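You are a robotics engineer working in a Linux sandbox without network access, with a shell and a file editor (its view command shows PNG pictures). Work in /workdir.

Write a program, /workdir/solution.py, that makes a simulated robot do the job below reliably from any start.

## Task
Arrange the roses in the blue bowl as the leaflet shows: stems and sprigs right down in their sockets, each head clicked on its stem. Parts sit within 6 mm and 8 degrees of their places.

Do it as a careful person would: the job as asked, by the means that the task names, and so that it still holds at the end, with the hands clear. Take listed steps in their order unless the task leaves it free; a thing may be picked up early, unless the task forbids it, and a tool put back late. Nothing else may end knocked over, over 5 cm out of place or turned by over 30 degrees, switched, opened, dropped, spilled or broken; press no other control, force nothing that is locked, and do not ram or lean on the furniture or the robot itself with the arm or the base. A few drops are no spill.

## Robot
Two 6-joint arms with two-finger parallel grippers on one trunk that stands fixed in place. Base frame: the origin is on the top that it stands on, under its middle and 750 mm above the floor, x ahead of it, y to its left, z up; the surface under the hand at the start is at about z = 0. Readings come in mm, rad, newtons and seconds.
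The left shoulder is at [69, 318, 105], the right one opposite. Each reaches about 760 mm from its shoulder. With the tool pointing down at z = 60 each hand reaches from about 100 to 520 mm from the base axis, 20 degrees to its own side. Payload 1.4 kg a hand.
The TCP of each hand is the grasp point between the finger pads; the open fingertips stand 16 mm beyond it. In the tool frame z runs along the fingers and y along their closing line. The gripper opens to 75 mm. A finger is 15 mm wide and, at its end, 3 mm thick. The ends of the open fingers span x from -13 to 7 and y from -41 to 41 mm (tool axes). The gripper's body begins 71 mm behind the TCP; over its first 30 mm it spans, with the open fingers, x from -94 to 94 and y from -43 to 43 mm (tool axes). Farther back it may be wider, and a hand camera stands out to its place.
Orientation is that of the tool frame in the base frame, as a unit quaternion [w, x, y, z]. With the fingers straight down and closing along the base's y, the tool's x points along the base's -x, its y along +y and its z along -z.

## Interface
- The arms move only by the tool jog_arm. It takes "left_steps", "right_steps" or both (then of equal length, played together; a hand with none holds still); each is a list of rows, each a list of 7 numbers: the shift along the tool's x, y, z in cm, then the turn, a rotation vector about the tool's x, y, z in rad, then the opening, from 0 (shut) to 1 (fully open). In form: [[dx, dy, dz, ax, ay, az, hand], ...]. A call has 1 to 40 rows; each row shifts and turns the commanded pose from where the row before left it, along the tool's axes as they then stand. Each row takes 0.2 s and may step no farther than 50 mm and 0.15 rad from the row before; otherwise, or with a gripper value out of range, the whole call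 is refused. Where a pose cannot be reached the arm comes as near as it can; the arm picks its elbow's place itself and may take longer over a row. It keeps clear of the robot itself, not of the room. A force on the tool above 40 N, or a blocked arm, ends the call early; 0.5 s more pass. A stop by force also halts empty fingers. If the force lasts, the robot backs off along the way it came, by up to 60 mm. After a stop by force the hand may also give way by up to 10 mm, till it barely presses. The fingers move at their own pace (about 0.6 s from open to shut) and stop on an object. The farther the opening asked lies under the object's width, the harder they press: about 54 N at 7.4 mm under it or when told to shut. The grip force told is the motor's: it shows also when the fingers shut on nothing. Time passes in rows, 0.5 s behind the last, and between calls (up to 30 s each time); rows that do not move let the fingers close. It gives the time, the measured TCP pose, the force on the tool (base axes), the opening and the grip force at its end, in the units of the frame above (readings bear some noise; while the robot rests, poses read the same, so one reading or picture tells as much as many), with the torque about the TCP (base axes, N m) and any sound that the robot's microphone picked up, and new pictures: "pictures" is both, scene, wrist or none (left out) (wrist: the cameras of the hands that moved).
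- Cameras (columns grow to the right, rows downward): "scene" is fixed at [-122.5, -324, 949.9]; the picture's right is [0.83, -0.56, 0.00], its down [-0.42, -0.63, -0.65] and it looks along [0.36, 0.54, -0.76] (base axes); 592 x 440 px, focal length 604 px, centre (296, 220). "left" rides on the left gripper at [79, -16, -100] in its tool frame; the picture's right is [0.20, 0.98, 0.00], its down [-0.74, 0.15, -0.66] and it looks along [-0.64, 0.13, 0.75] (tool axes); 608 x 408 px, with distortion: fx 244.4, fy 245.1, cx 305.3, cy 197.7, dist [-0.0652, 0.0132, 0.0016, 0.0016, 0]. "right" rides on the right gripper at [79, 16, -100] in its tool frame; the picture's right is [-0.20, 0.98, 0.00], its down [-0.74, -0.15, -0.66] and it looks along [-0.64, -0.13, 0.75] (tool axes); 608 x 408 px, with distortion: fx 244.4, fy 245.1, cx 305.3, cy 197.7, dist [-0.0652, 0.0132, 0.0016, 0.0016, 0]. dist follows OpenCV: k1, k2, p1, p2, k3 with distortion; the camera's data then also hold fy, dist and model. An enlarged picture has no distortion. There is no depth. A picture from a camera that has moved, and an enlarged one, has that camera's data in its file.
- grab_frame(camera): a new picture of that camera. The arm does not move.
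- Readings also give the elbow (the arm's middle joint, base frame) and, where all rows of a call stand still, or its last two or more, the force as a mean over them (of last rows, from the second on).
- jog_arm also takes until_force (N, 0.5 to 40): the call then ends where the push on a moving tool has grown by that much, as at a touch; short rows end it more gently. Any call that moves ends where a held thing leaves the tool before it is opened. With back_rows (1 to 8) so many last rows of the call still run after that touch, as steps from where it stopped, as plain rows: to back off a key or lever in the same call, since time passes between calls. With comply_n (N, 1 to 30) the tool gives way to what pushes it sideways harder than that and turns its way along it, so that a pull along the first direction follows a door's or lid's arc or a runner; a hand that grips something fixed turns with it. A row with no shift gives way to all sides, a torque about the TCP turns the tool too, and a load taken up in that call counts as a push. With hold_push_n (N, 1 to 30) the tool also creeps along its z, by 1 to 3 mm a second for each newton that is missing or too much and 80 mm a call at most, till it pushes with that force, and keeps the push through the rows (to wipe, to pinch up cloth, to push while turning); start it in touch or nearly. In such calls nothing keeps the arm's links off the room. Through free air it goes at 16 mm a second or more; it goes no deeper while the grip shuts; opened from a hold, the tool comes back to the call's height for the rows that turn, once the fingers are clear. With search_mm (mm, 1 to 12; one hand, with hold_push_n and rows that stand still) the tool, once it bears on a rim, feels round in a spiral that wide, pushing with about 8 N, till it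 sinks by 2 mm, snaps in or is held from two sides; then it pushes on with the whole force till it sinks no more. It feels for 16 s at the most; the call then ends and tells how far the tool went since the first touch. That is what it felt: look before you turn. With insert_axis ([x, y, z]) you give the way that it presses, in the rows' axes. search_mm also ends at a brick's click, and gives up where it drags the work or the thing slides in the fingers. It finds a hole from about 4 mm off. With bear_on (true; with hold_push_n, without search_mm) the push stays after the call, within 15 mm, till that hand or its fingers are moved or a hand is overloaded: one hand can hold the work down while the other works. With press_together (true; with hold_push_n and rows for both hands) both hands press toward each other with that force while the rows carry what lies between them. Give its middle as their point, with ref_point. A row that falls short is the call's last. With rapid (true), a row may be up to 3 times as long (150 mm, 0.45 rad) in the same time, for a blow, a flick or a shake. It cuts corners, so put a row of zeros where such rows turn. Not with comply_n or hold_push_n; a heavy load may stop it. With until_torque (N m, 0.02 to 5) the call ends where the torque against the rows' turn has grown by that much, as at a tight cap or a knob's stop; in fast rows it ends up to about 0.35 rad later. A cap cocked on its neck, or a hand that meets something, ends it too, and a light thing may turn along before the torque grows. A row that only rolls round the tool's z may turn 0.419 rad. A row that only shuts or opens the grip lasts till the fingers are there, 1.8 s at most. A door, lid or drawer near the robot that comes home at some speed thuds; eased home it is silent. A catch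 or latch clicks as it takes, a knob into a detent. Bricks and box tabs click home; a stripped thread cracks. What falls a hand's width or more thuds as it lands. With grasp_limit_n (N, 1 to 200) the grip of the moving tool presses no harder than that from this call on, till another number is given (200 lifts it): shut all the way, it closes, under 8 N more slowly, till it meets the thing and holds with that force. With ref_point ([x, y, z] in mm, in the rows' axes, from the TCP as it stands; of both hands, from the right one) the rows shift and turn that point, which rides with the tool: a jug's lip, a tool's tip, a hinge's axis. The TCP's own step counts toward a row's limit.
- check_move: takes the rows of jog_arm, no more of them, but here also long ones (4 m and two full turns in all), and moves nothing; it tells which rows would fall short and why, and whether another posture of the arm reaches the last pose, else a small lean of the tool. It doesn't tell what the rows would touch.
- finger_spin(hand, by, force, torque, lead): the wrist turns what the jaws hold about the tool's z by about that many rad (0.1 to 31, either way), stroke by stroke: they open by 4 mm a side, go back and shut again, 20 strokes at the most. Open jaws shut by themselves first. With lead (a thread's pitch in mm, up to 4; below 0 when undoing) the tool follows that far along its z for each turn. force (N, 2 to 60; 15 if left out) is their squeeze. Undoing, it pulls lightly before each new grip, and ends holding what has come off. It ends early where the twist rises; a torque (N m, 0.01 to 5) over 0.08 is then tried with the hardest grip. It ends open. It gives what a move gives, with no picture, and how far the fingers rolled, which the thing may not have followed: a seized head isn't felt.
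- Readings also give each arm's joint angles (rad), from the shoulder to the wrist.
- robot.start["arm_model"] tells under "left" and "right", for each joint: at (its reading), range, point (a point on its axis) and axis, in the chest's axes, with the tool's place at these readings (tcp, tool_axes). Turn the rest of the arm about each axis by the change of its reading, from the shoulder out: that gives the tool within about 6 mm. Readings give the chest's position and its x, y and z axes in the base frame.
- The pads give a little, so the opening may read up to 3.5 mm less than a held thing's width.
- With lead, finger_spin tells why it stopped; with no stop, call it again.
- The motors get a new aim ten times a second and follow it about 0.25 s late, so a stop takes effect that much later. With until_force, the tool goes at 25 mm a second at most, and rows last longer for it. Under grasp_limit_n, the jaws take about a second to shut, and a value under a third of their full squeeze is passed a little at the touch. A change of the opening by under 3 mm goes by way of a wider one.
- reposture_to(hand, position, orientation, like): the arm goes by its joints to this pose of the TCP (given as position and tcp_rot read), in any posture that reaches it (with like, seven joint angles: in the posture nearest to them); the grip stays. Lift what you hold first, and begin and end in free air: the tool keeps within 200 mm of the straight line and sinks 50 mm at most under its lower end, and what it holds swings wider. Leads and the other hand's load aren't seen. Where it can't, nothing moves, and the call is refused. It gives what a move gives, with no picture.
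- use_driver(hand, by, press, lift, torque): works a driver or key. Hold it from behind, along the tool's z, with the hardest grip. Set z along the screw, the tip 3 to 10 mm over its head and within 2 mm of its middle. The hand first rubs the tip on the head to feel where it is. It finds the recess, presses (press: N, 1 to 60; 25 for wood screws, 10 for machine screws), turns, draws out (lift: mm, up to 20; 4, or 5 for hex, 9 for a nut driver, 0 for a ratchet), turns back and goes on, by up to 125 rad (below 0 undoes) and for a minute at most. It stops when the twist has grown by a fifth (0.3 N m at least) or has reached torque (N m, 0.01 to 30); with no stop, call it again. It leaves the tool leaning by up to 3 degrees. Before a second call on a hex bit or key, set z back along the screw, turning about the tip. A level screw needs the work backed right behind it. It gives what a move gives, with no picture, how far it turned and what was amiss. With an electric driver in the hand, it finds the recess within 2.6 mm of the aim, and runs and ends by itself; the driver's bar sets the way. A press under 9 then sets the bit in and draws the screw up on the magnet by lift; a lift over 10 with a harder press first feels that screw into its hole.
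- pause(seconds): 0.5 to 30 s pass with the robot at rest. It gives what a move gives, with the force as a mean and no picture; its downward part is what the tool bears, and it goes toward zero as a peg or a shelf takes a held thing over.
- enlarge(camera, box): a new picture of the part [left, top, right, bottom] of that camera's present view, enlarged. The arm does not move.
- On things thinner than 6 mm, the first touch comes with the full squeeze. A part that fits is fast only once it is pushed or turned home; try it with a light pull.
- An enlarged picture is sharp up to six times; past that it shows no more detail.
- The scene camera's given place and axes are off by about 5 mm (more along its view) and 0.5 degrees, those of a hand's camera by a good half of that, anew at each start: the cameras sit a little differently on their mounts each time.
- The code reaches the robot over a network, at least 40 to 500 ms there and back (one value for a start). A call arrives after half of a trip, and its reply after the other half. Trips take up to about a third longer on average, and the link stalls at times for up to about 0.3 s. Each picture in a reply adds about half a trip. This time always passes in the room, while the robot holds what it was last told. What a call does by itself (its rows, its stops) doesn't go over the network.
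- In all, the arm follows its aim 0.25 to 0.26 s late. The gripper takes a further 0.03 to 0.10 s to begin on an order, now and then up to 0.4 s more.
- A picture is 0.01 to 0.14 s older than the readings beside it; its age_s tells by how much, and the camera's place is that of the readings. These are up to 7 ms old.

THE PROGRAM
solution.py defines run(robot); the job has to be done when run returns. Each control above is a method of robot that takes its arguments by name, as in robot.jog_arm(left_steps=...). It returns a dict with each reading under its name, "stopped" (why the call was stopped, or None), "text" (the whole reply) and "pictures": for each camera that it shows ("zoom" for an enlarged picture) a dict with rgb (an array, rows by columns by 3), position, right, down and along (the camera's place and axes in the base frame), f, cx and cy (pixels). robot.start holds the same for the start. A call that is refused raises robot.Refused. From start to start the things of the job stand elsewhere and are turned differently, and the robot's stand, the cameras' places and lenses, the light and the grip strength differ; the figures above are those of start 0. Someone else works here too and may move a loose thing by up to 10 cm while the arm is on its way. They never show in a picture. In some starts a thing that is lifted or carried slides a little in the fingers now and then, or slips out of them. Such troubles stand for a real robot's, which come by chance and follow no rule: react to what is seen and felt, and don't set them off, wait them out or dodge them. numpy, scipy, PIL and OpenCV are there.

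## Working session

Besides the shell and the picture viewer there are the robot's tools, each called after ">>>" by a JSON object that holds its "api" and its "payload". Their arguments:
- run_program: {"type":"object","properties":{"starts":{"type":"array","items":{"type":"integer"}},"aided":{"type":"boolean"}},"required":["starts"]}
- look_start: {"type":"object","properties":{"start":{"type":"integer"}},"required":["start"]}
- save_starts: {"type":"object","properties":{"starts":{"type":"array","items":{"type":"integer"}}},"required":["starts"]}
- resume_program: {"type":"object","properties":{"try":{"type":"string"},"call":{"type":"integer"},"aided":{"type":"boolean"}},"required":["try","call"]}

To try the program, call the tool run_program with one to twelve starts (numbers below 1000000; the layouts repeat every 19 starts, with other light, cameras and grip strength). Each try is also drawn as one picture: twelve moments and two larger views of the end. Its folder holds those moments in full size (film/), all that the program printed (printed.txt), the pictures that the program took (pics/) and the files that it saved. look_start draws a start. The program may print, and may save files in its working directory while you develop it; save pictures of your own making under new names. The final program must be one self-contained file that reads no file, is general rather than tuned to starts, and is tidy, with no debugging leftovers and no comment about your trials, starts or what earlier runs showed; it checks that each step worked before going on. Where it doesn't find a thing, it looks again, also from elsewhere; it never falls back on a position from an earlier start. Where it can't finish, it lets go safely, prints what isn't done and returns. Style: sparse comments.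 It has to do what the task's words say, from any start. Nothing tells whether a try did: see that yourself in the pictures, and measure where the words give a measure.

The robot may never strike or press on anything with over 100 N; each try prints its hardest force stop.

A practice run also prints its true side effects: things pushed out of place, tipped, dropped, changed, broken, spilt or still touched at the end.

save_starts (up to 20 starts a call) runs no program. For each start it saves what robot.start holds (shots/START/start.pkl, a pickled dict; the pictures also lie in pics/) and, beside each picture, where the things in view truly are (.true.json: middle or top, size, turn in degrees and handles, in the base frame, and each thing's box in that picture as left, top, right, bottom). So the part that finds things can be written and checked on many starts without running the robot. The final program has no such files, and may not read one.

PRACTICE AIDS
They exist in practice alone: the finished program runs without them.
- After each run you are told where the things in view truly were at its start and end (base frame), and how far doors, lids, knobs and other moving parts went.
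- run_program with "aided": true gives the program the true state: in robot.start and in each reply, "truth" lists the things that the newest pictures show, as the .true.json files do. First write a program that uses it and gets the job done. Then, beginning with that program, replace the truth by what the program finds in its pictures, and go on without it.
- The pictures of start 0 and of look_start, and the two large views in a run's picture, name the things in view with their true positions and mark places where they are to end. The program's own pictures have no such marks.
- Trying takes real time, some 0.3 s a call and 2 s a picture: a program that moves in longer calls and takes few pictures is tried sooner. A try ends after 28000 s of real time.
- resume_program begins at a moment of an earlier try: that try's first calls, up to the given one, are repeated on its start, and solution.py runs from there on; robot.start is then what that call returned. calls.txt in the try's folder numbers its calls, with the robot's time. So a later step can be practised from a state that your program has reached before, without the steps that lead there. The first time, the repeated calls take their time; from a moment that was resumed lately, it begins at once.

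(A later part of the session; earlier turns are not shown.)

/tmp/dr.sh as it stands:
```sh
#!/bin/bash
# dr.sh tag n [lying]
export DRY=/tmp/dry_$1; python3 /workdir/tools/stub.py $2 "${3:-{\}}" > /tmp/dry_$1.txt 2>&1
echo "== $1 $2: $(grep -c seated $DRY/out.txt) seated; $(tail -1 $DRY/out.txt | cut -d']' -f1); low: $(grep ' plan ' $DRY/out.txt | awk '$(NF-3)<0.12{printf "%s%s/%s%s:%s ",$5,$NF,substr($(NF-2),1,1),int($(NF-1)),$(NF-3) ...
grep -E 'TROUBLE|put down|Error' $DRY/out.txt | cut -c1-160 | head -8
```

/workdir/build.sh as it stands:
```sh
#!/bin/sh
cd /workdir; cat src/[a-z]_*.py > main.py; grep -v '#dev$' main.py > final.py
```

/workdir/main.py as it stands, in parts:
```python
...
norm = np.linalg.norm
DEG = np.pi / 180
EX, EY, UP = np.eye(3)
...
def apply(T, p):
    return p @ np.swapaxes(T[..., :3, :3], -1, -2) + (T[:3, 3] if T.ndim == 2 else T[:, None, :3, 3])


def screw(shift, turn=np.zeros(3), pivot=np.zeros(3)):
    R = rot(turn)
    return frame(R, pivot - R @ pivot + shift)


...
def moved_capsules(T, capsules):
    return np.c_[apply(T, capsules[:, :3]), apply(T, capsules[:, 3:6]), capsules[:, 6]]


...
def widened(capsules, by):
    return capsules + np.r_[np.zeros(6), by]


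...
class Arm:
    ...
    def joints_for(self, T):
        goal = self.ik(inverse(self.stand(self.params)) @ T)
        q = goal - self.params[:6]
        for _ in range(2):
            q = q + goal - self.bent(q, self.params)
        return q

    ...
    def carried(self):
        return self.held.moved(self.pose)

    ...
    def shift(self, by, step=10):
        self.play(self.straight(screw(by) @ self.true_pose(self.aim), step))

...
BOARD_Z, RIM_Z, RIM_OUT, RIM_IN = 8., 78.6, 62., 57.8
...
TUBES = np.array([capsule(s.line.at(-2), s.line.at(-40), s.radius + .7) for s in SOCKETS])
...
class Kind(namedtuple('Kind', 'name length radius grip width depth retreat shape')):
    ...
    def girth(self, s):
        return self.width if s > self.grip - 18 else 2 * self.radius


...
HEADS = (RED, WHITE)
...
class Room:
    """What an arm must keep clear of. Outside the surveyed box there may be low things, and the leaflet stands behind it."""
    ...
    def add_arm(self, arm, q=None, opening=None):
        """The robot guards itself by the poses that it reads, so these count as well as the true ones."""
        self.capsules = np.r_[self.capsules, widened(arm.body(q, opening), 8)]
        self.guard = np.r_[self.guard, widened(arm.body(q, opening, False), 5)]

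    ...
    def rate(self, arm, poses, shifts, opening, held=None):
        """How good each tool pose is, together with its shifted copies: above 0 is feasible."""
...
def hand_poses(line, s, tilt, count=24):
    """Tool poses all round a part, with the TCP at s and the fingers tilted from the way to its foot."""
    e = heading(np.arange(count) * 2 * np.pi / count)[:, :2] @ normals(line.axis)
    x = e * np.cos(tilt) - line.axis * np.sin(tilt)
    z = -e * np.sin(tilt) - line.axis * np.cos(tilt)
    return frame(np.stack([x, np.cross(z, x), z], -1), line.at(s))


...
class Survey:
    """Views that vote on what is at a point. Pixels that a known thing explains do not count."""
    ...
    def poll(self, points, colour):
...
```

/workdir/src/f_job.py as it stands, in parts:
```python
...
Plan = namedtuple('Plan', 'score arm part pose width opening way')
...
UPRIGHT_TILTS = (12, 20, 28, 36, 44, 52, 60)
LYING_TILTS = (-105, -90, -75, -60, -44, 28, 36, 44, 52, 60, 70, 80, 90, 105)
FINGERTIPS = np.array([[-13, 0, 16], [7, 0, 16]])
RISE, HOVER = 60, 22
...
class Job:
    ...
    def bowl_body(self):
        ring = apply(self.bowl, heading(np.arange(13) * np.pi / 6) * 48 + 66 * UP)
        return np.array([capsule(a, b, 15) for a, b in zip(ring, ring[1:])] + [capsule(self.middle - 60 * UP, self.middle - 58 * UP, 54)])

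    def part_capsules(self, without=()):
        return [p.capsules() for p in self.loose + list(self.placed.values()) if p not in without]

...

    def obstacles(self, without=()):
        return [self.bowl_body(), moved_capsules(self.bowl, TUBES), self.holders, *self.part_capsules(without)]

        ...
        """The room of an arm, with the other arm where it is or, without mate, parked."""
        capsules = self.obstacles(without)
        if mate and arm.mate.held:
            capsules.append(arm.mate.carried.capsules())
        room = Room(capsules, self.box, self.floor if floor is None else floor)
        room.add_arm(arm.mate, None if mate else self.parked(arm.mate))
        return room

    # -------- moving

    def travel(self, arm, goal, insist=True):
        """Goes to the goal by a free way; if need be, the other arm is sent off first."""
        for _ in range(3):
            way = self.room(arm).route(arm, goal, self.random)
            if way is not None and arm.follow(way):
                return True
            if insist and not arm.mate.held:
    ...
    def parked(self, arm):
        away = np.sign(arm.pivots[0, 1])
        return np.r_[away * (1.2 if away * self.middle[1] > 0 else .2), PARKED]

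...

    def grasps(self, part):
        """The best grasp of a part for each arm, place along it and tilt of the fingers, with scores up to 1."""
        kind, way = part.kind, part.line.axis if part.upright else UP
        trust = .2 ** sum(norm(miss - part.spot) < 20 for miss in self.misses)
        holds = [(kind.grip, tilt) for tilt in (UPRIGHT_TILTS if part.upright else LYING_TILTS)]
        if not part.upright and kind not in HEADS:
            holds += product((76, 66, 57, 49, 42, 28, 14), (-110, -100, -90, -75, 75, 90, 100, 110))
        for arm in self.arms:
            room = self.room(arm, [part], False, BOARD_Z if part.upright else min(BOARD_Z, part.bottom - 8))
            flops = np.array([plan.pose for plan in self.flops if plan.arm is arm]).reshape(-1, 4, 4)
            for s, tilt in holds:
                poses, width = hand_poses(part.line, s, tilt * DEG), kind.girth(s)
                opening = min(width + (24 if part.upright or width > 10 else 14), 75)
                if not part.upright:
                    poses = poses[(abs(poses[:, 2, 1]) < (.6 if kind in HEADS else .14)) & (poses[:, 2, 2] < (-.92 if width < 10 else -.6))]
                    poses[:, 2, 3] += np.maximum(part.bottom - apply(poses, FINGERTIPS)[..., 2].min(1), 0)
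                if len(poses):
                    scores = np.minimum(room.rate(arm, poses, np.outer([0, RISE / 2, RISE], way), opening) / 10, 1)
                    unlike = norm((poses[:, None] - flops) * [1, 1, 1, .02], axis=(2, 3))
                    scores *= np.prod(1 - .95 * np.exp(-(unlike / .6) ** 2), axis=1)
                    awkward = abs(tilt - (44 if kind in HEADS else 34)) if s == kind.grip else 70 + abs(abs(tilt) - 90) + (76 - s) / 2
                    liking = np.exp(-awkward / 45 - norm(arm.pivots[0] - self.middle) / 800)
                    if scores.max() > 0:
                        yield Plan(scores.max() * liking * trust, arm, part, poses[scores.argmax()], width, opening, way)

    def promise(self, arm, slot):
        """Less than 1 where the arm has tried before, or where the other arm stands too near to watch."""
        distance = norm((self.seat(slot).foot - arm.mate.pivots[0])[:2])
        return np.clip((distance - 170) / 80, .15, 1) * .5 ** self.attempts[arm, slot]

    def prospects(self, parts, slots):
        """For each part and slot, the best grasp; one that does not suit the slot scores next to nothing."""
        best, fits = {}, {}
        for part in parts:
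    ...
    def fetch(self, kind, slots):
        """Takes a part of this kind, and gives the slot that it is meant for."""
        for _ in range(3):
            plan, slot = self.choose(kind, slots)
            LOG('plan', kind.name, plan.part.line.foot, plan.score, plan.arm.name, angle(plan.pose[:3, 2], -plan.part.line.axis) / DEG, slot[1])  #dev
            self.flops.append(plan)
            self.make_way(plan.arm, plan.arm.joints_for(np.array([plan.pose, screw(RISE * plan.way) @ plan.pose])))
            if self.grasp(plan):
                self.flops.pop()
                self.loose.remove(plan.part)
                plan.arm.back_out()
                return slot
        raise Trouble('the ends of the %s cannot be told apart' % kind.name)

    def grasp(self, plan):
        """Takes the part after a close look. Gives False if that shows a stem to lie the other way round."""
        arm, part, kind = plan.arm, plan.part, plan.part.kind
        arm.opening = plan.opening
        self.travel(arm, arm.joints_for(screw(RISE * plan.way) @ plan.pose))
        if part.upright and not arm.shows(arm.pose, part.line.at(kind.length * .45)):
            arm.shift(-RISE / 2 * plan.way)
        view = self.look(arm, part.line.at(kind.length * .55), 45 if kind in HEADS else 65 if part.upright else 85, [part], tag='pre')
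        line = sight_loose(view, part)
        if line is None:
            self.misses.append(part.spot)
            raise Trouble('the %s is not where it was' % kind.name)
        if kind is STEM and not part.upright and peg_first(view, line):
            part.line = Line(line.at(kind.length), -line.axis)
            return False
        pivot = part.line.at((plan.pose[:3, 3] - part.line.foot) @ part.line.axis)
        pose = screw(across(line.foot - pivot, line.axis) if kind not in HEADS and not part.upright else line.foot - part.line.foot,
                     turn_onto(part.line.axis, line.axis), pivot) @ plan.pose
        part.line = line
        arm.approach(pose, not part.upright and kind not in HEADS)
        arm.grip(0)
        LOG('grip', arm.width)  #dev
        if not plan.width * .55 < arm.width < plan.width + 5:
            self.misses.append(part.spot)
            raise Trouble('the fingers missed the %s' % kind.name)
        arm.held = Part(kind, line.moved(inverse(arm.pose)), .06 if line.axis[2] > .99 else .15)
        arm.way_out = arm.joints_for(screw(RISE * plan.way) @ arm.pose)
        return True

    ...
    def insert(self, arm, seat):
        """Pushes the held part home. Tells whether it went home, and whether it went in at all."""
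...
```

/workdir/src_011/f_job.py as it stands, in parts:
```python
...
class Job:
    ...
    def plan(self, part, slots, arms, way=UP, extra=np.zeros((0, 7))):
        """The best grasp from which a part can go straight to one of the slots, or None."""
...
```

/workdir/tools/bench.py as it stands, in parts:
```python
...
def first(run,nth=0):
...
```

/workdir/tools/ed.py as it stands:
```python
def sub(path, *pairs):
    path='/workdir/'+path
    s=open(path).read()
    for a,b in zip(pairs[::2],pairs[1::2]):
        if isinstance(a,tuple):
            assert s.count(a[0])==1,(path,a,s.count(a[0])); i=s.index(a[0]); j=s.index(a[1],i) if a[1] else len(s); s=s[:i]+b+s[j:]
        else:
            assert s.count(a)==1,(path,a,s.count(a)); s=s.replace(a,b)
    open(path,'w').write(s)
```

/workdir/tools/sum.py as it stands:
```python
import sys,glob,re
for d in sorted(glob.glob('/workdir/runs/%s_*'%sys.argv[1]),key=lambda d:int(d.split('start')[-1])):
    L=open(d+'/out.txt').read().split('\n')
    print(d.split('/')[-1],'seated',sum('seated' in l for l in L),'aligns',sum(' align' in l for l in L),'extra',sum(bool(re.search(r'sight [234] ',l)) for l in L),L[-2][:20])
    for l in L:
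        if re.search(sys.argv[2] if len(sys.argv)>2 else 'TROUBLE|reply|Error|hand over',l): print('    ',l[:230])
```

View /tmp/a.png

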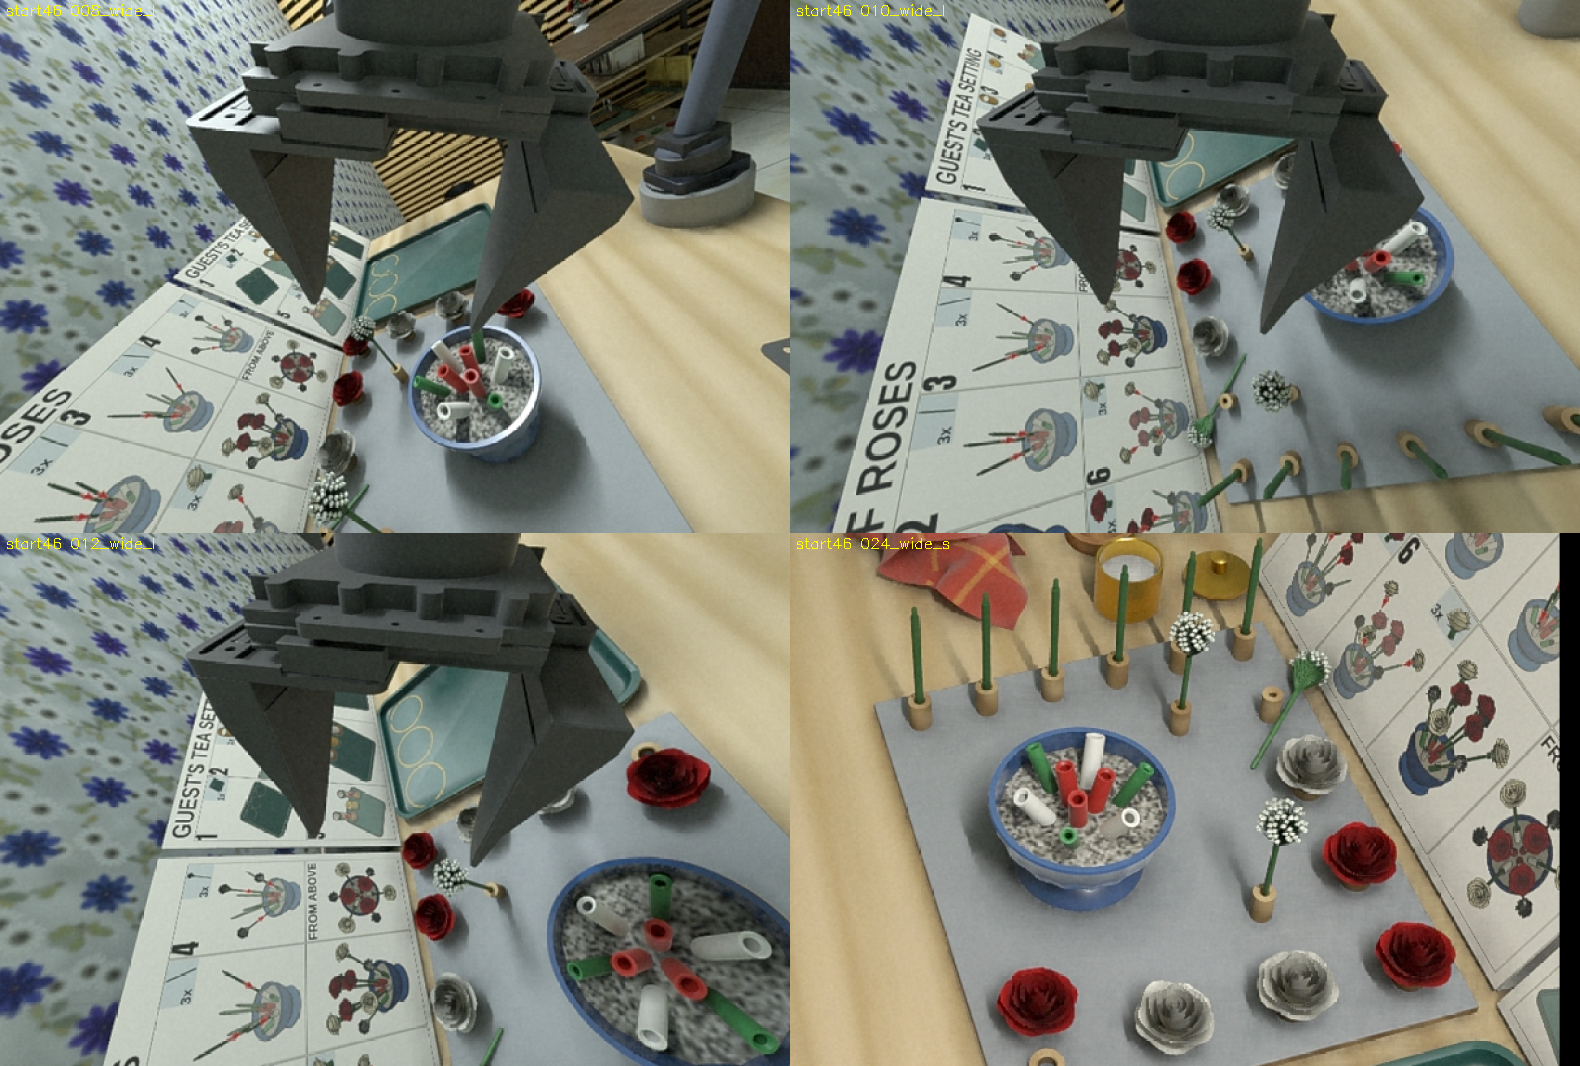

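```bash
cd /workdir && python3 - <<'E'
import sys; sys.path.insert(0,'tools')
from ed import sub
sub('src/f_job.py',
 ("    def grasps(self, part):", "    def promise("), '''    def grasps(self, part):
        """Grasps of a part, with scores up to 1. If room is short, the hand rises less, and then may brush its neighbours."""
        plans = []
        for rise, brush, share in ((RISE, 0, 1), (RISE if part.upright and part.kind not in HEADS else 34, 0, .5), (RISE, 6, .05)):
            if max((plan.score for plan in plans), default=0) < .1 * share:
                plans += [plan._replace(score=plan.score * share) for arm in self.arms for plan in self.arm_grasps(arm, part, rise, brush)]
        trust = .2 ** sum(norm(miss - part.spot) < 20 for miss in self.misses)
        return [plan._replace(score=plan.score * trust) for plan in plans]

    def arm_grasps(self, arm, part, rise, brush):
        """The best grasp for each place along the part and tilt of the fingers."""
        kind, way = part.kind, rise * (part.line.axis if part.upright else UP)
        holds = [(kind.grip, tilt) for tilt in (UPRIGHT_TILTS if part.upright else LYING_TILTS)]
        if not part.upright and kind not in HEADS:
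            holds += product((76, 66, 57, 49, 42, 30, 20, 12), (-110, -100, -90, -75, 75, 90, 100, 110))
        room = self.room(arm, [part], False, BOARD_Z if part.upright else min(BOARD_Z, part.bottom - 8), brush)
        flops = np.array([plan.pose for plan in self.flops if plan.arm is arm]).reshape(-1, 4, 4)
        for s, tilt in holds:
            poses, width = hand_poses(part.line, s, tilt * DEG), kind.girth(s)
            opening = min(width + (24 if part.upright or width > 10 else 14) * (.7 if brush else 1), 75)
            if not part.upright:
                poses = poses[(abs(poses[:, 2, 1]) < (.6 if kind in HEADS else .14)) & (poses[:, 2, 2] < (-.87 if width < 10 else -.6))]
                poses[:, 2, 3] += np.maximum(part.bottom - apply(poses, FINGERTIPS)[..., 2].min(1), 0)
            if len(poses):
                scores = np.minimum(room.rate(arm, poses, np.outer([0, .5, 1], way), opening) / 10, 1)
                unlike = norm((poses[:, None] - flops) * [1, 1, 1, .02], axis=(2, 3))
                scores *= np.prod(1 - .95 * np.exp(-(unlike / .6) ** 2), axis=1)
                awkward = abs(tilt - (44 if kind in HEADS else 34)) if s == kind.grip else 70 + abs(abs(tilt) - 90) + (76 - s) / 4
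                liking = np.exp(-awkward / 45 - norm(arm.pivots[0] - self.middle) / 800)
                if scores.max() > 0:
                    yield Plan(scores.max() * liking, arm, part, poses[scores.argmax()], width, opening, way)

''',
 "screw(RISE * plan.way) @ plan.pose])))", "screw(plan.way) @ plan.pose])))",
 "arm.joints_for(screw(RISE * plan.way) @ plan.pose))", "arm.joints_for(screw(plan.way) @ plan.pose))",
 "arm.shift(-RISE / 2 * plan.way)", "arm.shift(-plan.way / 2)",
 "arm.joints_for(screw(RISE * plan.way) @ arm.pose)", "arm.joints_for(screw(plan.way) @ arm.pose)",
 ("    def obstacles(self", "    # -------- moving"), '''    def obstacles(self, without=(), brush=0):
        small = np.concatenate([self.holders, *self.part_capsules(without)])
        return [self.bowl_body(), moved_capsules(self.bowl, TUBES), widened(small, -brush * (small[:, 6].max(initial=0) > 0))]

    def room(self, arm, without=(), mate=True, floor=None, brush=0):
        """The room of an arm, with the other arm where it is or, without mate, parked."""
        capsules = self.obstacles(without, brush)
        if mate and arm.mate.held:
            capsules.append(arm.mate.carried.capsules())
        room = Room(capsules, self.box, self.floor if floor is None else floor)
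        room.add_arm(arm.mate, None if mate else self.parked(arm.mate))
        return room

''', "widened(small, -brush * (small[:, 6].max(initial=0) > 0))", "widened(small, -brush)")
E
./build.sh; (/tmp/dr.sh a 8 "{2:((149,45,10),(.74,.67,0.13))}" & /tmp/dr.sh b 12; wait); grep -E "plan|put" /tmp/dry_a/out.txt | cut -c1-150 | sed -n 7,13p;  grep -E "plan|put" /tmp/dry_b/out.txt | cut -c1-150 | sed -n 10,13p
```

```text
== b 12: 15 seated; [418 592s cpu64; low: red2/r36:0.09  w: 
== a 8: 15 seated; [433 611s cpu67; low: sprig6/l110:0.00 sprig6/l70:0.03  w: 
[262 358s cpu45] put down Line(foot=array([426.91, 152.93,  10.48]), axis=array([0.03, 0.99, 0.13])) 0 4.07
[204 266s cpu33] plan sprig [422. 126.   8.] 0.59 left 28.00 8
[230 314s cpu39] plan sprig [427. 299.   8.] 0.62 left 28.00 7
[252 343s cpu41] plan sprig [466. 251.  10.] 0.00 left 110.00 6
[262 358s cpu45] put down Line(foot=array([426.91, 152.93,  10.48]), axis=array([0.03, 0.99, 0.13])) 0 4.07
[269 368s cpu47] plan sprig [426.91 152.93  10.48] 0.03 left 70.00 6
[295 406s cpu51] plan red head [496.  54.   8.] 0.71 left 44.00 0
[318 440s cpu54] plan red head [251.  88.   8.] 0.49 right 44.00 2
[280 380s cpu41] plan red head [496.  54.   8.] 0.71 left 44.00 0
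[303 416s cpu45] plan red head [182. 232.   0.] 0.09 right 36.00 2
[326 451s cpu52] plan red head [496. 137.   8.] 0.56 left 44.00 1
[349 485s cpu58] plan white head [413.  54.   8.] 0.71 left 44.00 3
```

```bash
cd /workdir && python3 - <<'E'
import sys; sys.path.insert(0,'tools')
from ed import sub
sub('src/f_job.py',
 """        small = np.concatenate([self.holders, *self.part_capsules(without)])
        return [self.bowl_body(), moved_capsules(self.bowl, TUBES), widened(small, -brush)]
""", """        loose = np.concatenate([self.holders, *self.part_capsules([*without, *self.placed.values()])])
        return [self.bowl_body(), moved_capsules(self.bowl, TUBES), widened(loose, -brush), *self.part_capsules([*without, *self.loose])]
""")
E
./build.sh; (/tmp/dr.sh a 8 "{2:((149,45,10),(.74,.67,0.13))}" & /tmp/dr.sh b 9; wait)
```

```text
== b 9: 15 seated; [424 597s cpu60; low:  w: 
== a 8: 15 seated; [433 611s cpu63; low: sprig6/l110:0.00 sprig6/l70:0.03  w: 
[262 358s cpu41] put down Line(foot=array([426.91, 152.93,  10.48]), axis=array([0.03, 0.99, 0.13])) 0 4.07
```

>>> {"api": "run_program", "payload": {"starts": [65,50,63,49,48,61]}}

```text
start 65: the program ran to its end; ended at 1690 s after 959 calls; force stops 0; side effects: none; picture: runs/015_start65/film.png
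truly, at the start (base frame, mm): rose stem middle [242.0, 361.0, 69.0], turned -90.0 degrees; rose stem middle [294.0, 361.0, 69.0], turned -90.0 degrees; green sprig middle [508.0, 289.0, 16.0], turned 133.0 degrees; rose stem middle [346.0, 361.0, 69.0], turned -90.0 degrees; rose stem middle [398.0, 361.0, 69.0], turned -90.0 degrees; green sprig middle [427.0, 299.0, 68.0], turned -90.0 degrees; rose stem middle [450.0, 361.0, 69.0], turned -90.0 degrees; rose stem middle [502.0, 361.0, 69.0], turned -90.0 degrees; green sprig middle [422.0, 126.0, 68.0], turned -90.0 degrees; red rose head middle [251.0, 88.0, 30.0], turned 4.0 degrees; white rose head middle [330.0, 54.0, 30.0], turned -50.0 degrees; red rose head middle [496.0, 54.0, 30.0], turned -10.0 degrees; white rose head middle [413.0, 54.0, 30.0], turned 30.0 degrees; red rose head middle [496.0, 137.0, 30.0], turned 70.0 degrees; white rose head middle [496.0, 220.0, 30.0], turned 110.0 degrees; red cloth napkin middle [305.0, 558.0, 20.0], its own corners [[343.0, 545.0, 1.0], [339.0, 443.0, 1.0], [367.0, 500.0, 24.0], [301.0, 664.0, 1.0]], 20% lying open
truly, at the end (base frame, mm): rose stem middle [342.0, 206.0, 128.0], turned -105.0 degrees; rose stem middle [305.0, 227.0, 128.0], turned -134.0 degrees; green sprig middle [508.0, 289.0, 16.0], turned 133.0 degrees; rose stem middle [347.0, 258.0, 120.0], turned -71.0 degrees; rose stem middle [305.0, 184.0, 128.0], turned -174.0 degrees; green sprig middle [286.0, 152.0, 120.0], turned -84.0 degrees; rose stem middle [257.0, 206.0, 120.0], turned -139.0 degrees; rose stem middle [347.0, 154.0, 120.0], turned -180.0 degrees; green sprig middle [380.0, 206.0, 120.0], turned -5.0 degrees; red rose head middle [296.0, 243.0, 199.0], turned -87.0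 degrees; white rose head middle [366.0, 292.0, 182.0], turned -64.0 degrees; red rose head middle [360.0, 206.0, 199.0], turned 6.0 degrees; white rose head middle [366.0, 120.0, 182.0], turned 108.0 degrees; red rose head middle [297.0, 168.0, 199.0], turned 135.0 degrees; white rose head middle [218.0, 206.0, 183.0], turned -1.0 degrees; red cloth napkin middle [305.0, 558.0, 20.0], its own corners [[343.0, 545.0, 1.0], [339.0, 443.0, 1.0], [367.0, 500.0, 24.0], [301.0, 664.0, 1.0]], 20% lying open
no sprig is to be seen
no sprig is within reach
the fingers missed the sprig
the sprig is not where it was
the fingers missed the sprig
the sprig is not where it was
no sprig is within reach
the fingers missed the sprig
Not done: a sprig for a green socket

start 50: the program ran to its end; ended at 1236 s after 636 calls; force stops 0; side effects: none; picture: runs/015_start50/film.png
truly, at the start (base frame, mm): rose stem middle [242.0, 361.0, 69.0], turned -90.0 degrees; rose stem middle [294.0, 361.0, 69.0], turned -90.0 degrees; green sprig middle [497.0, 292.0, 68.0], turned -90.0 degrees; rose stem middle [346.0, 361.0, 69.0], turned -90.0 degrees; rose stem middle [398.0, 361.0, 69.0], turned -90.0 degrees; green sprig middle [427.0, 299.0, 68.0], turned -90.0 degrees; rose stem middle [450.0, 361.0, 69.0], turned -90.0 degrees; rose stem middle [502.0, 361.0, 69.0], turned -90.0 degrees; green sprig middle [422.0, 126.0, 68.0], turned -90.0 degrees; red rose head middle [182.0, 232.0, 22.0], turned 24.0 degrees; white rose head middle [330.0, 54.0, 30.0], turned -50.0 degrees; red rose head middle [496.0, 54.0, 30.0], turned -10.0 degrees; white rose head middle [413.0, 54.0, 30.0], turned 30.0 degrees; red rose head middle [496.0, 137.0, 30.0],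 turned 70.0 degrees; white rose head middle [496.0, 220.0, 30.0], turned 110.0 degrees; red cloth napkin middle [305.0, 558.0, 20.0], its own corners [[343.0, 545.0, 1.0], [339.0, 443.0, 1.0], [367.0, 500.0, 24.0], [301.0, 664.0, 1.0]], 20% lying open
truly, at the end (base frame, mm): rose stem middle [342.0, 206.0, 128.0], turned -89.0 degrees; rose stem middle [348.0, 154.0, 120.0], turned -117.0 degrees; green sprig middle [380.0, 206.0, 120.0], turned -71.0 degrees; rose stem middle [257.0, 206.0, 120.0], turned -139.0 degrees; rose stem middle [304.0, 185.0, 128.0], turned -129.0 degrees; green sprig middle [285.0, 260.0, 120.0], turned -15.0 degrees; rose stem middle [347.0, 258.0, 120.0], turned -43.0 degrees; rose stem middle [305.0, 227.0, 128.0], turned -120.0 degrees; green sprig middle [286.0, 152.0, 120.0], turned -177.0 degrees; red rose head middle [296.0, 243.0, 199.0], turned -67.0 degrees; white rose head middle [367.0, 292.0, 182.0], turned -57.0 degrees; red rose head middle [360.0, 206.0, 199.0], turned 5.0 degrees; white rose head middle [368.0, 121.0, 182.0], turned 147.0 degrees; red rose head middle [295.0, 169.0, 199.0], turned 161.0 degrees; white rose head middle [218.0, 205.0, 182.0], turned 8.0 degrees; red cloth napkin middle [305.0, 558.0, 20.0], its own corners [[343.0, 545.0, 1.0], [339.0, 443.0, 1.0], [367.0, 500.0, 24.0], [301.0, 664.0, 1.0]], 20% lying open
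the left arm cannot get there

start 63: the program ran to its end; ended at 1054 s after 625 calls; force stops 0; side effects: none; picture: runs/015_start63/film.png
truly, at the start (base frame, mm): rose stem middle [192.0, 411.0, 69.0], turned -90.0 degrees; rose stem middle [244.0, 411.0, 69.0], turned -90.0 degrees; green sprig middle [447.0, 342.0, 68.0], turned -90.0 degrees; rose stem middle [296.0, 411.0, 69.0], turned -90.0 degrees; rose stem middle [350.0, 409.0, 69.0], turned -87.0 degrees; green sprig middle [375.0, 352.0, 68.0], turned -88.0 degrees; rose stem middle [400.0, 411.0, 69.0], turned -90.0 degrees; rose stem middle [452.0, 411.0, 69.0], turned -90.0 degrees; green sprig middle [372.0, 176.0, 68.0], turned -90.0 degrees; red rose head middle [71.0, 89.0, 22.0], turned -87.0 degrees; white rose head middle [280.0, 104.0, 30.0], turned -50.0 degrees; red rose head middle [446.0, 104.0, 30.0], turned -10.0 degrees; white rose head middle [363.0, 104.0, 30.0], turned 30.0 degrees; red rose head middle [446.0, 187.0, 30.0], turned 70.0 degrees; white rose head middle [446.0, 270.0, 30.0], turned 110.0 degrees; red cloth napkin middle [255.0, 608.0, 20.0], its own corners [[293.0, 595.0, 1.0], [289.0, 493.0, 1.0], [317.0, 550.0, 24.0], [251.0, 714.0, 1.0]], 20% lying open
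truly, at the end (base frame, mm): rose stem middle [207.0, 256.0, 120.0], turned 173.0 degrees; rose stem middle [294.0, 311.0, 120.0], turned -46.0 degrees; green sprig middle [329.0, 261.0, 120.0], turned -60.0 degrees; rose stem middle [299.0, 207.0, 120.0], turned -100.0 degrees; rose stem middle [291.0, 259.0, 128.0], turned -99.0 degrees; green sprig middle [238.0, 202.0, 120.0], turned -153.0 degrees; rose stem middle [253.0, 279.0, 128.0], turned -48.0 degrees; rose stem middle [256.0, 235.0, 128.0], turned -80.0 degrees; green sprig middle [233.0, 310.0, 120.0], turned -74.0 degrees; red rose head middle [244.0, 294.0, 199.0], turned 109.0 degrees; white rose head middle [168.0, 255.0, 182.0], turned -47.0 degrees; red rose head middle [309.0, 259.0, 199.0], turned 10.0 degrees; white rose head middle [319.0, 173.0, 182.0], turned 9.0 degrees; red rose head middle [248.0, 219.0, 199.0], turned 138.0 degrees; white rose head middle [311.0, 346.0, 182.0], turned 176.0 degrees; red cloth napkin middle [255.0, 608.0, 20.0], its own corners [[293.0, 595.0, 1.0], [289.0, 493.0, 1.0], [317.0, 550.0, 24.0], [251.0, 714.0, 1.0]], 20% lying open
the red head is not where it was

start 49: the program ran to its end; ended at 1119 s after 593 calls; force stops 0; side effects: none; picture: runs/015_start49/film.png
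truly, at the start (base frame, mm): rose stem middle [242.0, 361.0, 69.0], turned -90.0 degrees; rose stem middle [294.0, 361.0, 69.0], turned -90.0 degrees; green sprig middle [497.0, 295.0, 68.0], turned -90.0 degrees; rose stem middle [346.0, 361.0, 69.0], turned -90.0 degrees; rose stem middle [398.0, 361.0, 69.0], turned -90.0 degrees; green sprig middle [428.0, 300.0, 68.0], turned -90.0 degrees; rose stem middle [450.0, 361.0, 69.0], turned -90.0 degrees; rose stem middle [502.0, 361.0, 69.0], turned -90.0 degrees; green sprig middle [421.0, 127.0, 68.0], turned -90.0 degrees; red rose head middle [252.0, 101.0, 30.0], turned -84.0 degrees; white rose head middle [330.0, 54.0, 30.0], turned -50.0 degrees; red rose head middle [496.0, 54.0, 30.0], turned -10.0 degrees; white rose head middle [410.0, 70.0, 30.0], turned -104.0 degrees; red rose head middle [496.0, 137.0, 30.0], turned 70.0 degrees; white rose head middle [496.0, 220.0, 30.0], turned 110.0 degrees; red cloth napkin middle [305.0, 558.0, 20.0], its own corners [[343.0, 545.0, 1.0], [339.0, 443.0, 1.0], [367.0, 500.0, 24.0], [301.0, 664.0, 1.0]], 20% lying open
truly, at the end (base frame, mm): rose stem middle [342.0, 205.0, 128.0], turned -98.0 degrees; rose stem middle [348.0, 258.0, 120.0], turned -63.0 degrees; green sprig middle [380.0, 206.0, 120.0], turned -61.0 degrees; rose stem middle [257.0, 206.0, 120.0], turned -124.0 degrees; rose stem middle [305.0, 227.0, 128.0], turned -60.0 degrees; green sprig middle [285.0, 152.0, 120.0], turned -125.0 degrees; rose stem middle [347.0, 154.0, 120.0], turned -139.0 degrees; rose stem middle [304.0, 185.0, 128.0], turned -131.0 degrees; green sprig middle [286.0, 260.0, 120.0], turned -97.0 degrees; red rose head middle [296.0, 243.0, 199.0], turned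 -172.0 degrees; white rose head middle [368.0, 291.0, 182.0], turned -46.0 degrees; red rose head middle [295.0, 169.0, 199.0], turned 70.0 degrees; white rose head middle [367.0, 120.0, 182.0], turned -151.0 degrees; red rose head middle [360.0, 205.0, 199.0], turned 120.0 degrees; white rose head middle [218.0, 207.0, 182.0], turned 7.0 degrees; red cloth napkin middle [305.0, 558.0, 20.0], its own corners [[343.0, 545.0, 1.0], [339.0, 443.0, 1.0], [367.0, 500.0, 24.0], [301.0, 664.0, 1.0]], 20% lying open
no white head is within reach

start 48: the program ran to its end; ended at 960 s after 574 calls; force stops 0; side effects: none; picture: runs/015_start48/film.png
truly, at the start (base frame, mm): rose stem middle [242.0, 361.0, 69.0], turned -90.0 degrees; rose stem middle [294.0, 361.0, 69.0], turned -90.0 degrees; green sprig middle [497.0, 292.0, 68.0], turned -90.0 degrees; rose stem middle [346.0, 361.0, 69.0], turned -90.0 degrees; rose stem middle [398.0, 361.0, 69.0], turned -90.0 degrees; green sprig middle [427.0, 299.0, 68.0], turned -90.0 degrees; rose stem middle [450.0, 361.0, 69.0], turned -90.0 degrees; rose stem middle [502.0, 361.0, 69.0], turned -90.0 degrees; green sprig middle [422.0, 126.0, 68.0], turned -90.0 degrees; red rose head middle [150.0, 94.0, 22.0], turned 66.0 degrees; white rose head middle [330.0, 54.0, 30.0], turned -50.0 degrees; red rose head middle [496.0, 54.0, 30.0], turned -10.0 degrees; white rose head middle [413.0, 54.0, 30.0], turned 30.0 degrees; red rose head middle [496.0, 137.0, 30.0], turned 70.0 degrees; white rose head middle [496.0, 220.0, 30.0], turned 110.0 degrees; red cloth napkin middle [305.0, 558.0, 20.0], its own corners [[343.0, 545.0, 1.0], [339.0, 443.0, 1.0], [367.0, 500.0, 24.0], [301.0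, 664.0, 1.0]], 20% lying open
truly, at the end (base frame, mm): rose stem middle [342.0, 206.0, 128.0], turned -105.0 degrees; rose stem middle [347.0, 154.0, 120.0], turned -83.0 degrees; green sprig middle [380.0, 206.0, 120.0], turned -72.0 degrees; rose stem middle [347.0, 258.0, 120.0], turned -71.0 degrees; rose stem middle [305.0, 228.0, 128.0], turned -163.0 degrees; green sprig middle [285.0, 152.0, 120.0], turned -84.0 degrees; rose stem middle [257.0, 206.0, 120.0], turned -174.0 degrees; rose stem middle [305.0, 184.0, 128.0], turned -176.0 degrees; green sprig middle [286.0, 260.0, 120.0], turned -76.0 degrees; red rose head middle [296.0, 243.0, 199.0], turned 31.0 degrees; white rose head middle [218.0, 205.0, 182.0], turned -165.0 degrees; red rose head middle [296.0, 169.0, 199.0], turned 17.0 degrees; white rose head middle [367.0, 121.0, 182.0], turned 38.0 degrees; red rose head middle [360.0, 206.0, 199.0], turned 130.0 degrees; white rose head middle [366.0, 292.0, 182.0], turned 174.0 degrees; red cloth napkin middle [305.0, 558.0, 20.0], its own corners [[343.0, 545.0, 1.0], [339.0, 443.0, 1.0], [367.0, 500.0, 24.0], [301.0, 664.0, 1.0]], 20% lying open
the stem is not where it was

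start 61: the program ran to its end; ended at 912 s after 545 calls; force stops 0; side effects: none; picture: runs/015_start61/film.png
truly, at the start (base frame, mm): rose stem middle [242.0, 411.0, 69.0], turned -90.0 degrees; rose stem middle [294.0, 411.0, 69.0], turned -90.0 degrees; green sprig middle [497.0, 342.0, 68.0], turned -90.0 degrees; rose stem middle [346.0, 411.0, 69.0], turned -90.0 degrees; rose stem middle [398.0, 411.0, 69.0], turned -90.0 degrees; green sprig middle [427.0, 349.0, 68.0], turned -90.0 degrees; rose stem middle [450.0, 411.0, 69.0], turned -90.0 degrees; rose stem middle [502.0, 411.0, 69.0], turned -90.0 degrees; green sprig middle [422.0, 176.0, 68.0], turned -90.0 degrees; red rose head middle [191.0, 109.0, 17.0], turned 78.0 degrees; white rose head middle [330.0, 104.0, 30.0], turned -50.0 degrees; red rose head middle [496.0, 104.0, 30.0], turned -10.0 degrees; white rose head middle [413.0, 104.0, 30.0], turned 30.0 degrees; red rose head middle [496.0, 187.0, 30.0], turned 70.0 degrees; white rose head middle [496.0, 270.0, 30.0], turned 110.0 degrees; red cloth napkin middle [305.0, 608.0, 20.0], its own corners [[343.0, 595.0, 1.0], [339.0, 493.0, 1.0], [367.0, 550.0, 24.0], [301.0, 714.0, 1.0]], 20% lying open
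truly, at the end (base frame, mm): rose stem middle [257.0, 256.0, 120.0], turned -43.0 degrees; rose stem middle [305.0, 234.0, 128.0], turned -114.0 degrees; green sprig middle [379.0, 256.0, 120.0], turned -60.0 degrees; rose stem middle [347.0, 308.0, 120.0], turned -36.0 degrees; rose stem middle [342.0, 256.0, 128.0], turned -60.0 degrees; green sprig middle [285.0, 202.0, 120.0], turned -165.0 degrees; rose stem middle [347.0, 204.0, 120.0], turned -143.0 degrees; rose stem middle [304.0, 277.0, 128.0], turned -50.0 degrees; green sprig middle [286.0, 310.0, 120.0], turned -94.0 degrees; red rose head middle [294.0, 292.0, 199.0], turned -94.0 degrees; white rose head middle [366.0, 170.0, 182.0], turned -104.0 degrees; red rose head middle [296.0, 218.0, 199.0], turned 26.0 degrees; white rose head middle [218.0, 257.0, 182.0], turned 28.0 degrees; red rose head middle [360.0, 256.0, 199.0], turned 161.0 degrees; white rose head middle [368.0, 341.0, 182.0], turned 156.0 degrees; red cloth napkin middle [305.0, 608.0, 20.0], its own corners [[343.0, 595.0, 1.0], [339.0, 493.0, 1.0], [367.0, 550.0, 24.0], [301.0, 714.0, 1.0]], 20% lying open
```

```bash
cd /workdir && cp -r src src_015 && python3 tools/sum.py 015 'TROUBLE|reply|Error|put down|check' | cut -c1-260
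```

```text
015_start48 seated 15 aligns 30 extra 15 [574 960s cpu147] st
     [157 255s cpu48] TROUBLE the stem is not where it was
015_start49 seated 15 aligns 30 extra 24 [593 1118s cpu146] s
     [488 905s cpu108] TROUBLE no white head is within reach
015_start50 seated 15 aligns 30 extra 21 [636 1235s cpu154] s
     [420 797s cpu93] check left left hand would fall short: row 3, 4, 5, 6 (row 3: the arm would meet the robot's body; short by 10.0 mm and 0.0 rad; another posture of the arm reaches the last pose) [ 0.09 -0.72  0.92  1.25  0.72  1.
     [420 797s cpu93] TROUBLE the left arm cannot get there
015_start61 seated 15 aligns 30 extra 24 [545 912s cpu115] st
015_start63 seated 15 aligns 31 extra 22 [625 1054s cpu144] s
     [401 638s cpu83] TROUBLE the red head is not where it was
     [467 766s cpu108] put down Line(foot=array([394.25, 109.55,  17.69]), axis=array([0.34, 0.78, 0.53])) 0 0.29
015_start65 seated 14 aligns 28 extra 16 [959 1690s cpu353] s
     [309 553s cpu87] TROUBLE no sprig is to be seen
     [365 633s cpu120] TROUBLE no sprig is within reach
     [424 754s cpu152] TROUBLE the fingers missed the sprig
     [484 856s cpu179] TROUBLE the sprig is not where it was
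     [544 969s cpu217] TROUBLE the fingers missed the sprig
     [603 1082s cpu259] TROUBLE the sprig is not where it was
     [657 1159s cpu288] TROUBLE no sprig is within reach
     [715 1264s cpu307] TROUBLE the fingers missed the sprig
```

```bash
cd /workdir && grep -nE "stock|plan sprig|grip |sight [-0-9.]* *\[|\] sight|TROUBLE|rod .* sprig|settle" runs/015_start65/out.txt | grep -v "  sight" | awk 'NR>20' | cut -c1-230 | head -90
```

```text
179:[290 519s cpu84] grip 30.10
194:[309 553s cpu87] TROUBLE no sprig is to be seen
206:[365 633s cpu109] rod 0.62 0.26 sprig [512.72 295.14   8.  ] [0. 0. 1.]
208:[365 633s cpu110] rod 0.53 0.34 sprig [500.47 289.06  -2.39] [0.26 0.12 0.96]
209:[365 633s cpu111] rod 0.64 0.60 sprig [509.44 306.17  -2.29] [-0.52 -0.73  0.44]
219:[365 633s cpu119] stock 7 spr [509 306  -2][-0.52 -0.73  0.44]; red [259 100  10]; red [503 150   9]; red [505  66   8]; whi [420  66  12]; whi [338  65   9]; whi [503 233   9]
220:[365 633s cpu120] TROUBLE no sprig is within reach
236:[416 719s cpu145] rod 0.63 0.50 sprig [496.9  286.19  -2.9 ] [-0.47 -0.55  0.69]
246:[416 719s cpu151] stock 7 spr [497 286  -3][-0.47 -0.55  0.69]; red [259 100  10]; red [504 150   9]; red [504  66   9]; whi [337  67  10]; whi [420  66  12]; whi [ 71 271   7][0.55 0.63 0.55]
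247:[416 719s cpu152] plan sprig [496.9  286.19  -2.9 ] 0.00 left 44.00 7
248:[419 746s cpu152] sight [ 0.63 -0.82 -0.25]
249:[424 754s cpu152] grip 0.00
250:[424 754s cpu152] TROUBLE the fingers missed the sprig
266:[480 834s cpu172] rod 0.53 0.43 sprig [495.8  291.76  -2.72] [ 0.27 -0.13  0.95]
267:[480 834s cpu172] rod 0.51 0.26 sprig [515.23 299.75 108.63] [ 0.26  0.3  -0.92]
268:[480 834s cpu173] rod 0.58 0.62 sprig [420.19  -2.95   6.55] [-1.    0.02 -0.06]
278:[480 834s cpu178] stock 9 spr [496 292  -3]; spr [420  -3   7][-1.    0.02 -0.06]; red [259 100  10]; red [504 150   9]; red [504  66   8]; whi [421  66  12]; whi [338  66   8]; whi [ 69 278  11][0.68 0.54 0.49]; whi [504 233 
279:[480 834s cpu179] plan sprig [495.8  291.76  -2.72] 0.17 left 44.00 7
280:[484 856s cpu179] TROUBLE the sprig is not where it was
291:[537 931s cpu201] rod 0.57 0.16 sprig [520.86 310.83   8.  ] [0. 0. 1.]
292:[537 931s cpu201] rod 0.53 0.24 sprig [519.04 290.   104.39] [ 0.21  0.42 -0.88]
295:[537 931s cpu201] rod 0.46 0.32 sprig [520.93 301.45 105.58] [ 0.24  0.36 -0.9 ]
297:[537 931s cpu202] rod 0.43 0.56 sprig [479.16 272.02  -2.29] [ 0.31 -0.01  0.95]
298:[537 931s cpu203] rod 0.54 0.60 sprig [224.96   6.82  21.39] [ 0.99 -0.01 -0.1 ]
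299:[537 931s cpu204] rod 0.51 0.58 sprig [526.19 303.38  -2.65] [-0.75 -0.38  0.55]
308:[537 931s cpu212] stock 9 spr [479 272  -2]; spr [225   7  21][ 0.99 -0.01 -0.1 ]; spr [526 303  -3][-0.75 -0.38  0.55]; red [259 100  10]; red [504 150   9]; red [504  66   9]; whi [336  66  12]; whi [421  67  11]; whi [503 2
309:[537 931s cpu216] plan sprig [479.16 272.02  -2.29] 0.02 left 60.00 7
310:[541 965s cpu217] sight [ 5.02 -4.13 -1.82]
311:[544 969s cpu217] grip 0.00
312:[544 969s cpu217] TROUBLE the fingers missed the sprig
324:[599 1046s cpu243] rod 0.56 0.25 sprig [514.66 282.02 117.28] [ 0.21  0.4  -0.89]
329:[599 1046s cpu244] rod 0.46 0.42 sprig [492.16 283.62  -2.55] [0.3  0.02 0.95]
330:[599 1046s cpu245] rod 0.58 0.70 sprig [509.95 269.61  75.5 ] [ 0.48  0.6  -0.64]
331:[599 1046s cpu247] rod 0.60 0.57 sprig [498.96 283.02  -3.97] [-0.62 -0.56  0.55]
340:[599 1046s cpu257] stock 9 spr [492 284  -3]; spr [510 270  75][ 0.48  0.6  -0.64]; spr [499 283  -4][-0.62 -0.56  0.55]; red [259 100   9]; red [503 149  10]; red [504  66   9]; whi [336  65  10]; whi [420  66  12]; whi [502 
341:[599 1046s cpu259] plan sprig [492.16 283.62  -2.55] 0.03 left 44.00 7
342:[603 1082s cpu259] TROUBLE the sprig is not where it was
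358:[657 1159s cpu281] rod 0.53 0.14 sprig [505.85 282.14   8.  ] [0. 0. 1.]
360:[657 1159s cpu281] rod 0.46 0.13 sprig [504.8  280.67   8.  ] [0. 0. 1.]
361:[657 1159s cpu282] rod 0.62 0.51 sprig [501.53 296.82  -2.25] [-0.51 -0.69  0.51]
373:[657 1159s cpu287] stock 10 spr [502 297  -2][-0.51 -0.69  0.51]; ste [557 347  21][-0.49 -0.75  0.45]; ste [223  10  26][ 0.96 -0.15 -0.24]; red [259 100  10]; red [503 150  10]; red [504  66   9]; whi [421  67  11]; whi [337
374:[657 1159s cpu288] TROUBLE no sprig is within reach
385:[708 1241s cpu301] rod 0.55 0.25 sprig [501.04 304.73 111.06] [ 0.37  0.21 -0.91]
387:[708 1241s cpu301] rod 0.51 0.10 sprig [503.21 278.48   8.  ] [0. 0. 1.]
388:[708 1241s cpu302] rod 0.51 0.21 sprig [535.   329.04  13.39] [-0.24 -0.18  0.95]
391:[708 1241s cpu302] rod 0.48 0.47 sprig [490.41 283.06  -2.78] [0.3  0.02 0.95]
392:[708 1241s cpu302] rod 0.57 0.72 sprig [538.55 304.98  28.88] [-0.46 -0.55  0.69]
393:[708 1241s cpu303] rod 0.59 0.46 sprig [553.22 346.89   2.07] [-0.57 -0.51  0.64]
402:[708 1241s cpu306] stock 9 spr [490 283  -3]; spr [539 305  29][-0.46 -0.55  0.69]; spr [553 347   2][-0.57 -0.51  0.64]; red [259 100   9]; red [503 150  10]; red [504  66   9]; whi [337  66  10]; whi [420  66  12]; whi [503 
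403:[708 1241s cpu307] plan sprig [490.41 283.06  -2.78] 0.00 left 52.00 7
404:[712 1260s cpu307] sight [ 4.74 -3.86 -1.56]
405:[715 1264s cpu307] grip 0.00
406:[715 1264s cpu307] TROUBLE the fingers missed the sprig
418:[770 1337s cpu319] rod 0.57 0.27 sprig [491.82 274.     8.  ] [0. 0. 1.]
420:[770 1337s cpu320] rod 0.53 0.29 sprig [486.21 268.65   8.  ] [0. 0. 1.]
421:[770 1337s cpu320] rod 0.49 0.17 sprig [519.24 298.06 125.93] [ 0.18  0.27 -0.95]
422:[770 1337s cpu320] rod 0.56 0.57 sprig [492.1  282.08  -2.4 ] [-0.47 -0.56  0.69]
433:[770 1337s cpu325] stock 9 spr [492 282  -2][-0.47 -0.56  0.69]; ste [399   3   8][ 1.   -0.02 -0.  ]; ste [570 364  -2][-0.51 -0.62  0.6 ]; red [259 100   9]; red [504 150   9]; red [504  66   9]; whi [420  66  11]; whi [337 
436:[773 1358s cpu327] sight 0.86 [-1.2   3.44  0.  ]
437:[777 1366s cpu327] grip 46.90
451:[800 1404s cpu330] sight 0.88 [0.16 1.51 0.  ]
452:[803 1409s cpu330] grip 46.90
466:[823 1440s cpu331] sight 0.90 [-5.7  -0.84  0.  ]
467:[826 1445s cpu331] grip 47.10
482:[849 1487s cpu336] sight 0.42 [-2.67  0.98  0.  ]
483:[853 1495s cpu336] grip 47.10
489:[862 1514s cpu337] settle right 1 [-0.11 -0.74 -1.54]
500:[879 1543s cpu339] sight 0.48 [-1.34  0.69  0.  ]
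501:[883 1551s cpu339] grip 46.20
516:[908 1597s cpu341] sight 0.37 [-2.39  0.33  0.  ]
517:[912 1604s cpu341] grip 46.20
539:[959 1690s cpu351] rod 0.83 0.94 sprig [489.47 279.93   2.33] [-0.52 -0.67  0.53]
541:[959 1690s cpu352] rod 0.54 0.64 sprig [355.58 -72.93 113.3 ] [ 0.58 -0.68 -0.46]
545:[959 1690s cpu353] stock 1 spr [489 280   2][-0.52 -0.67  0.53]
```

```bash
cd /workdir && cat > /tmp/b1.py <<'E'
import sys; sys.path.insert(0,'/workdir/tools')
from bench import *
out=[]
for run,n in (('015_start65',0),('015_start65',1),('015_start65',3),('013_start46',0)):
    j,vs=first(run,n)
    known=np.concatenate([moved_capsules(j.bowl,TUBES),*j.part_capsules()])
    s=Survey(vs,j.bowl_body(),known,j.board)
    a=np.max([s.poll(s.plane+z*UP,'stalk') for z in (11,14,17,20)],0); b=s.poll(s.plane+24*UP,'bloom')
    im=np.dstack([b,a,a*0])[::-1,::-1]
    out.append(cv2.resize((im*255).astype(np.uint8),None,fx=3,fy=3,interpolation=cv2.INTER_NEAREST)[:520,:600])
cv2.imwrite('/tmp/a.png',np.vstack([np.hstack(out[:2]),np.hstack(out[2:])]))
E
python3 /tmp/b1.py
```

```text
(no output)
```

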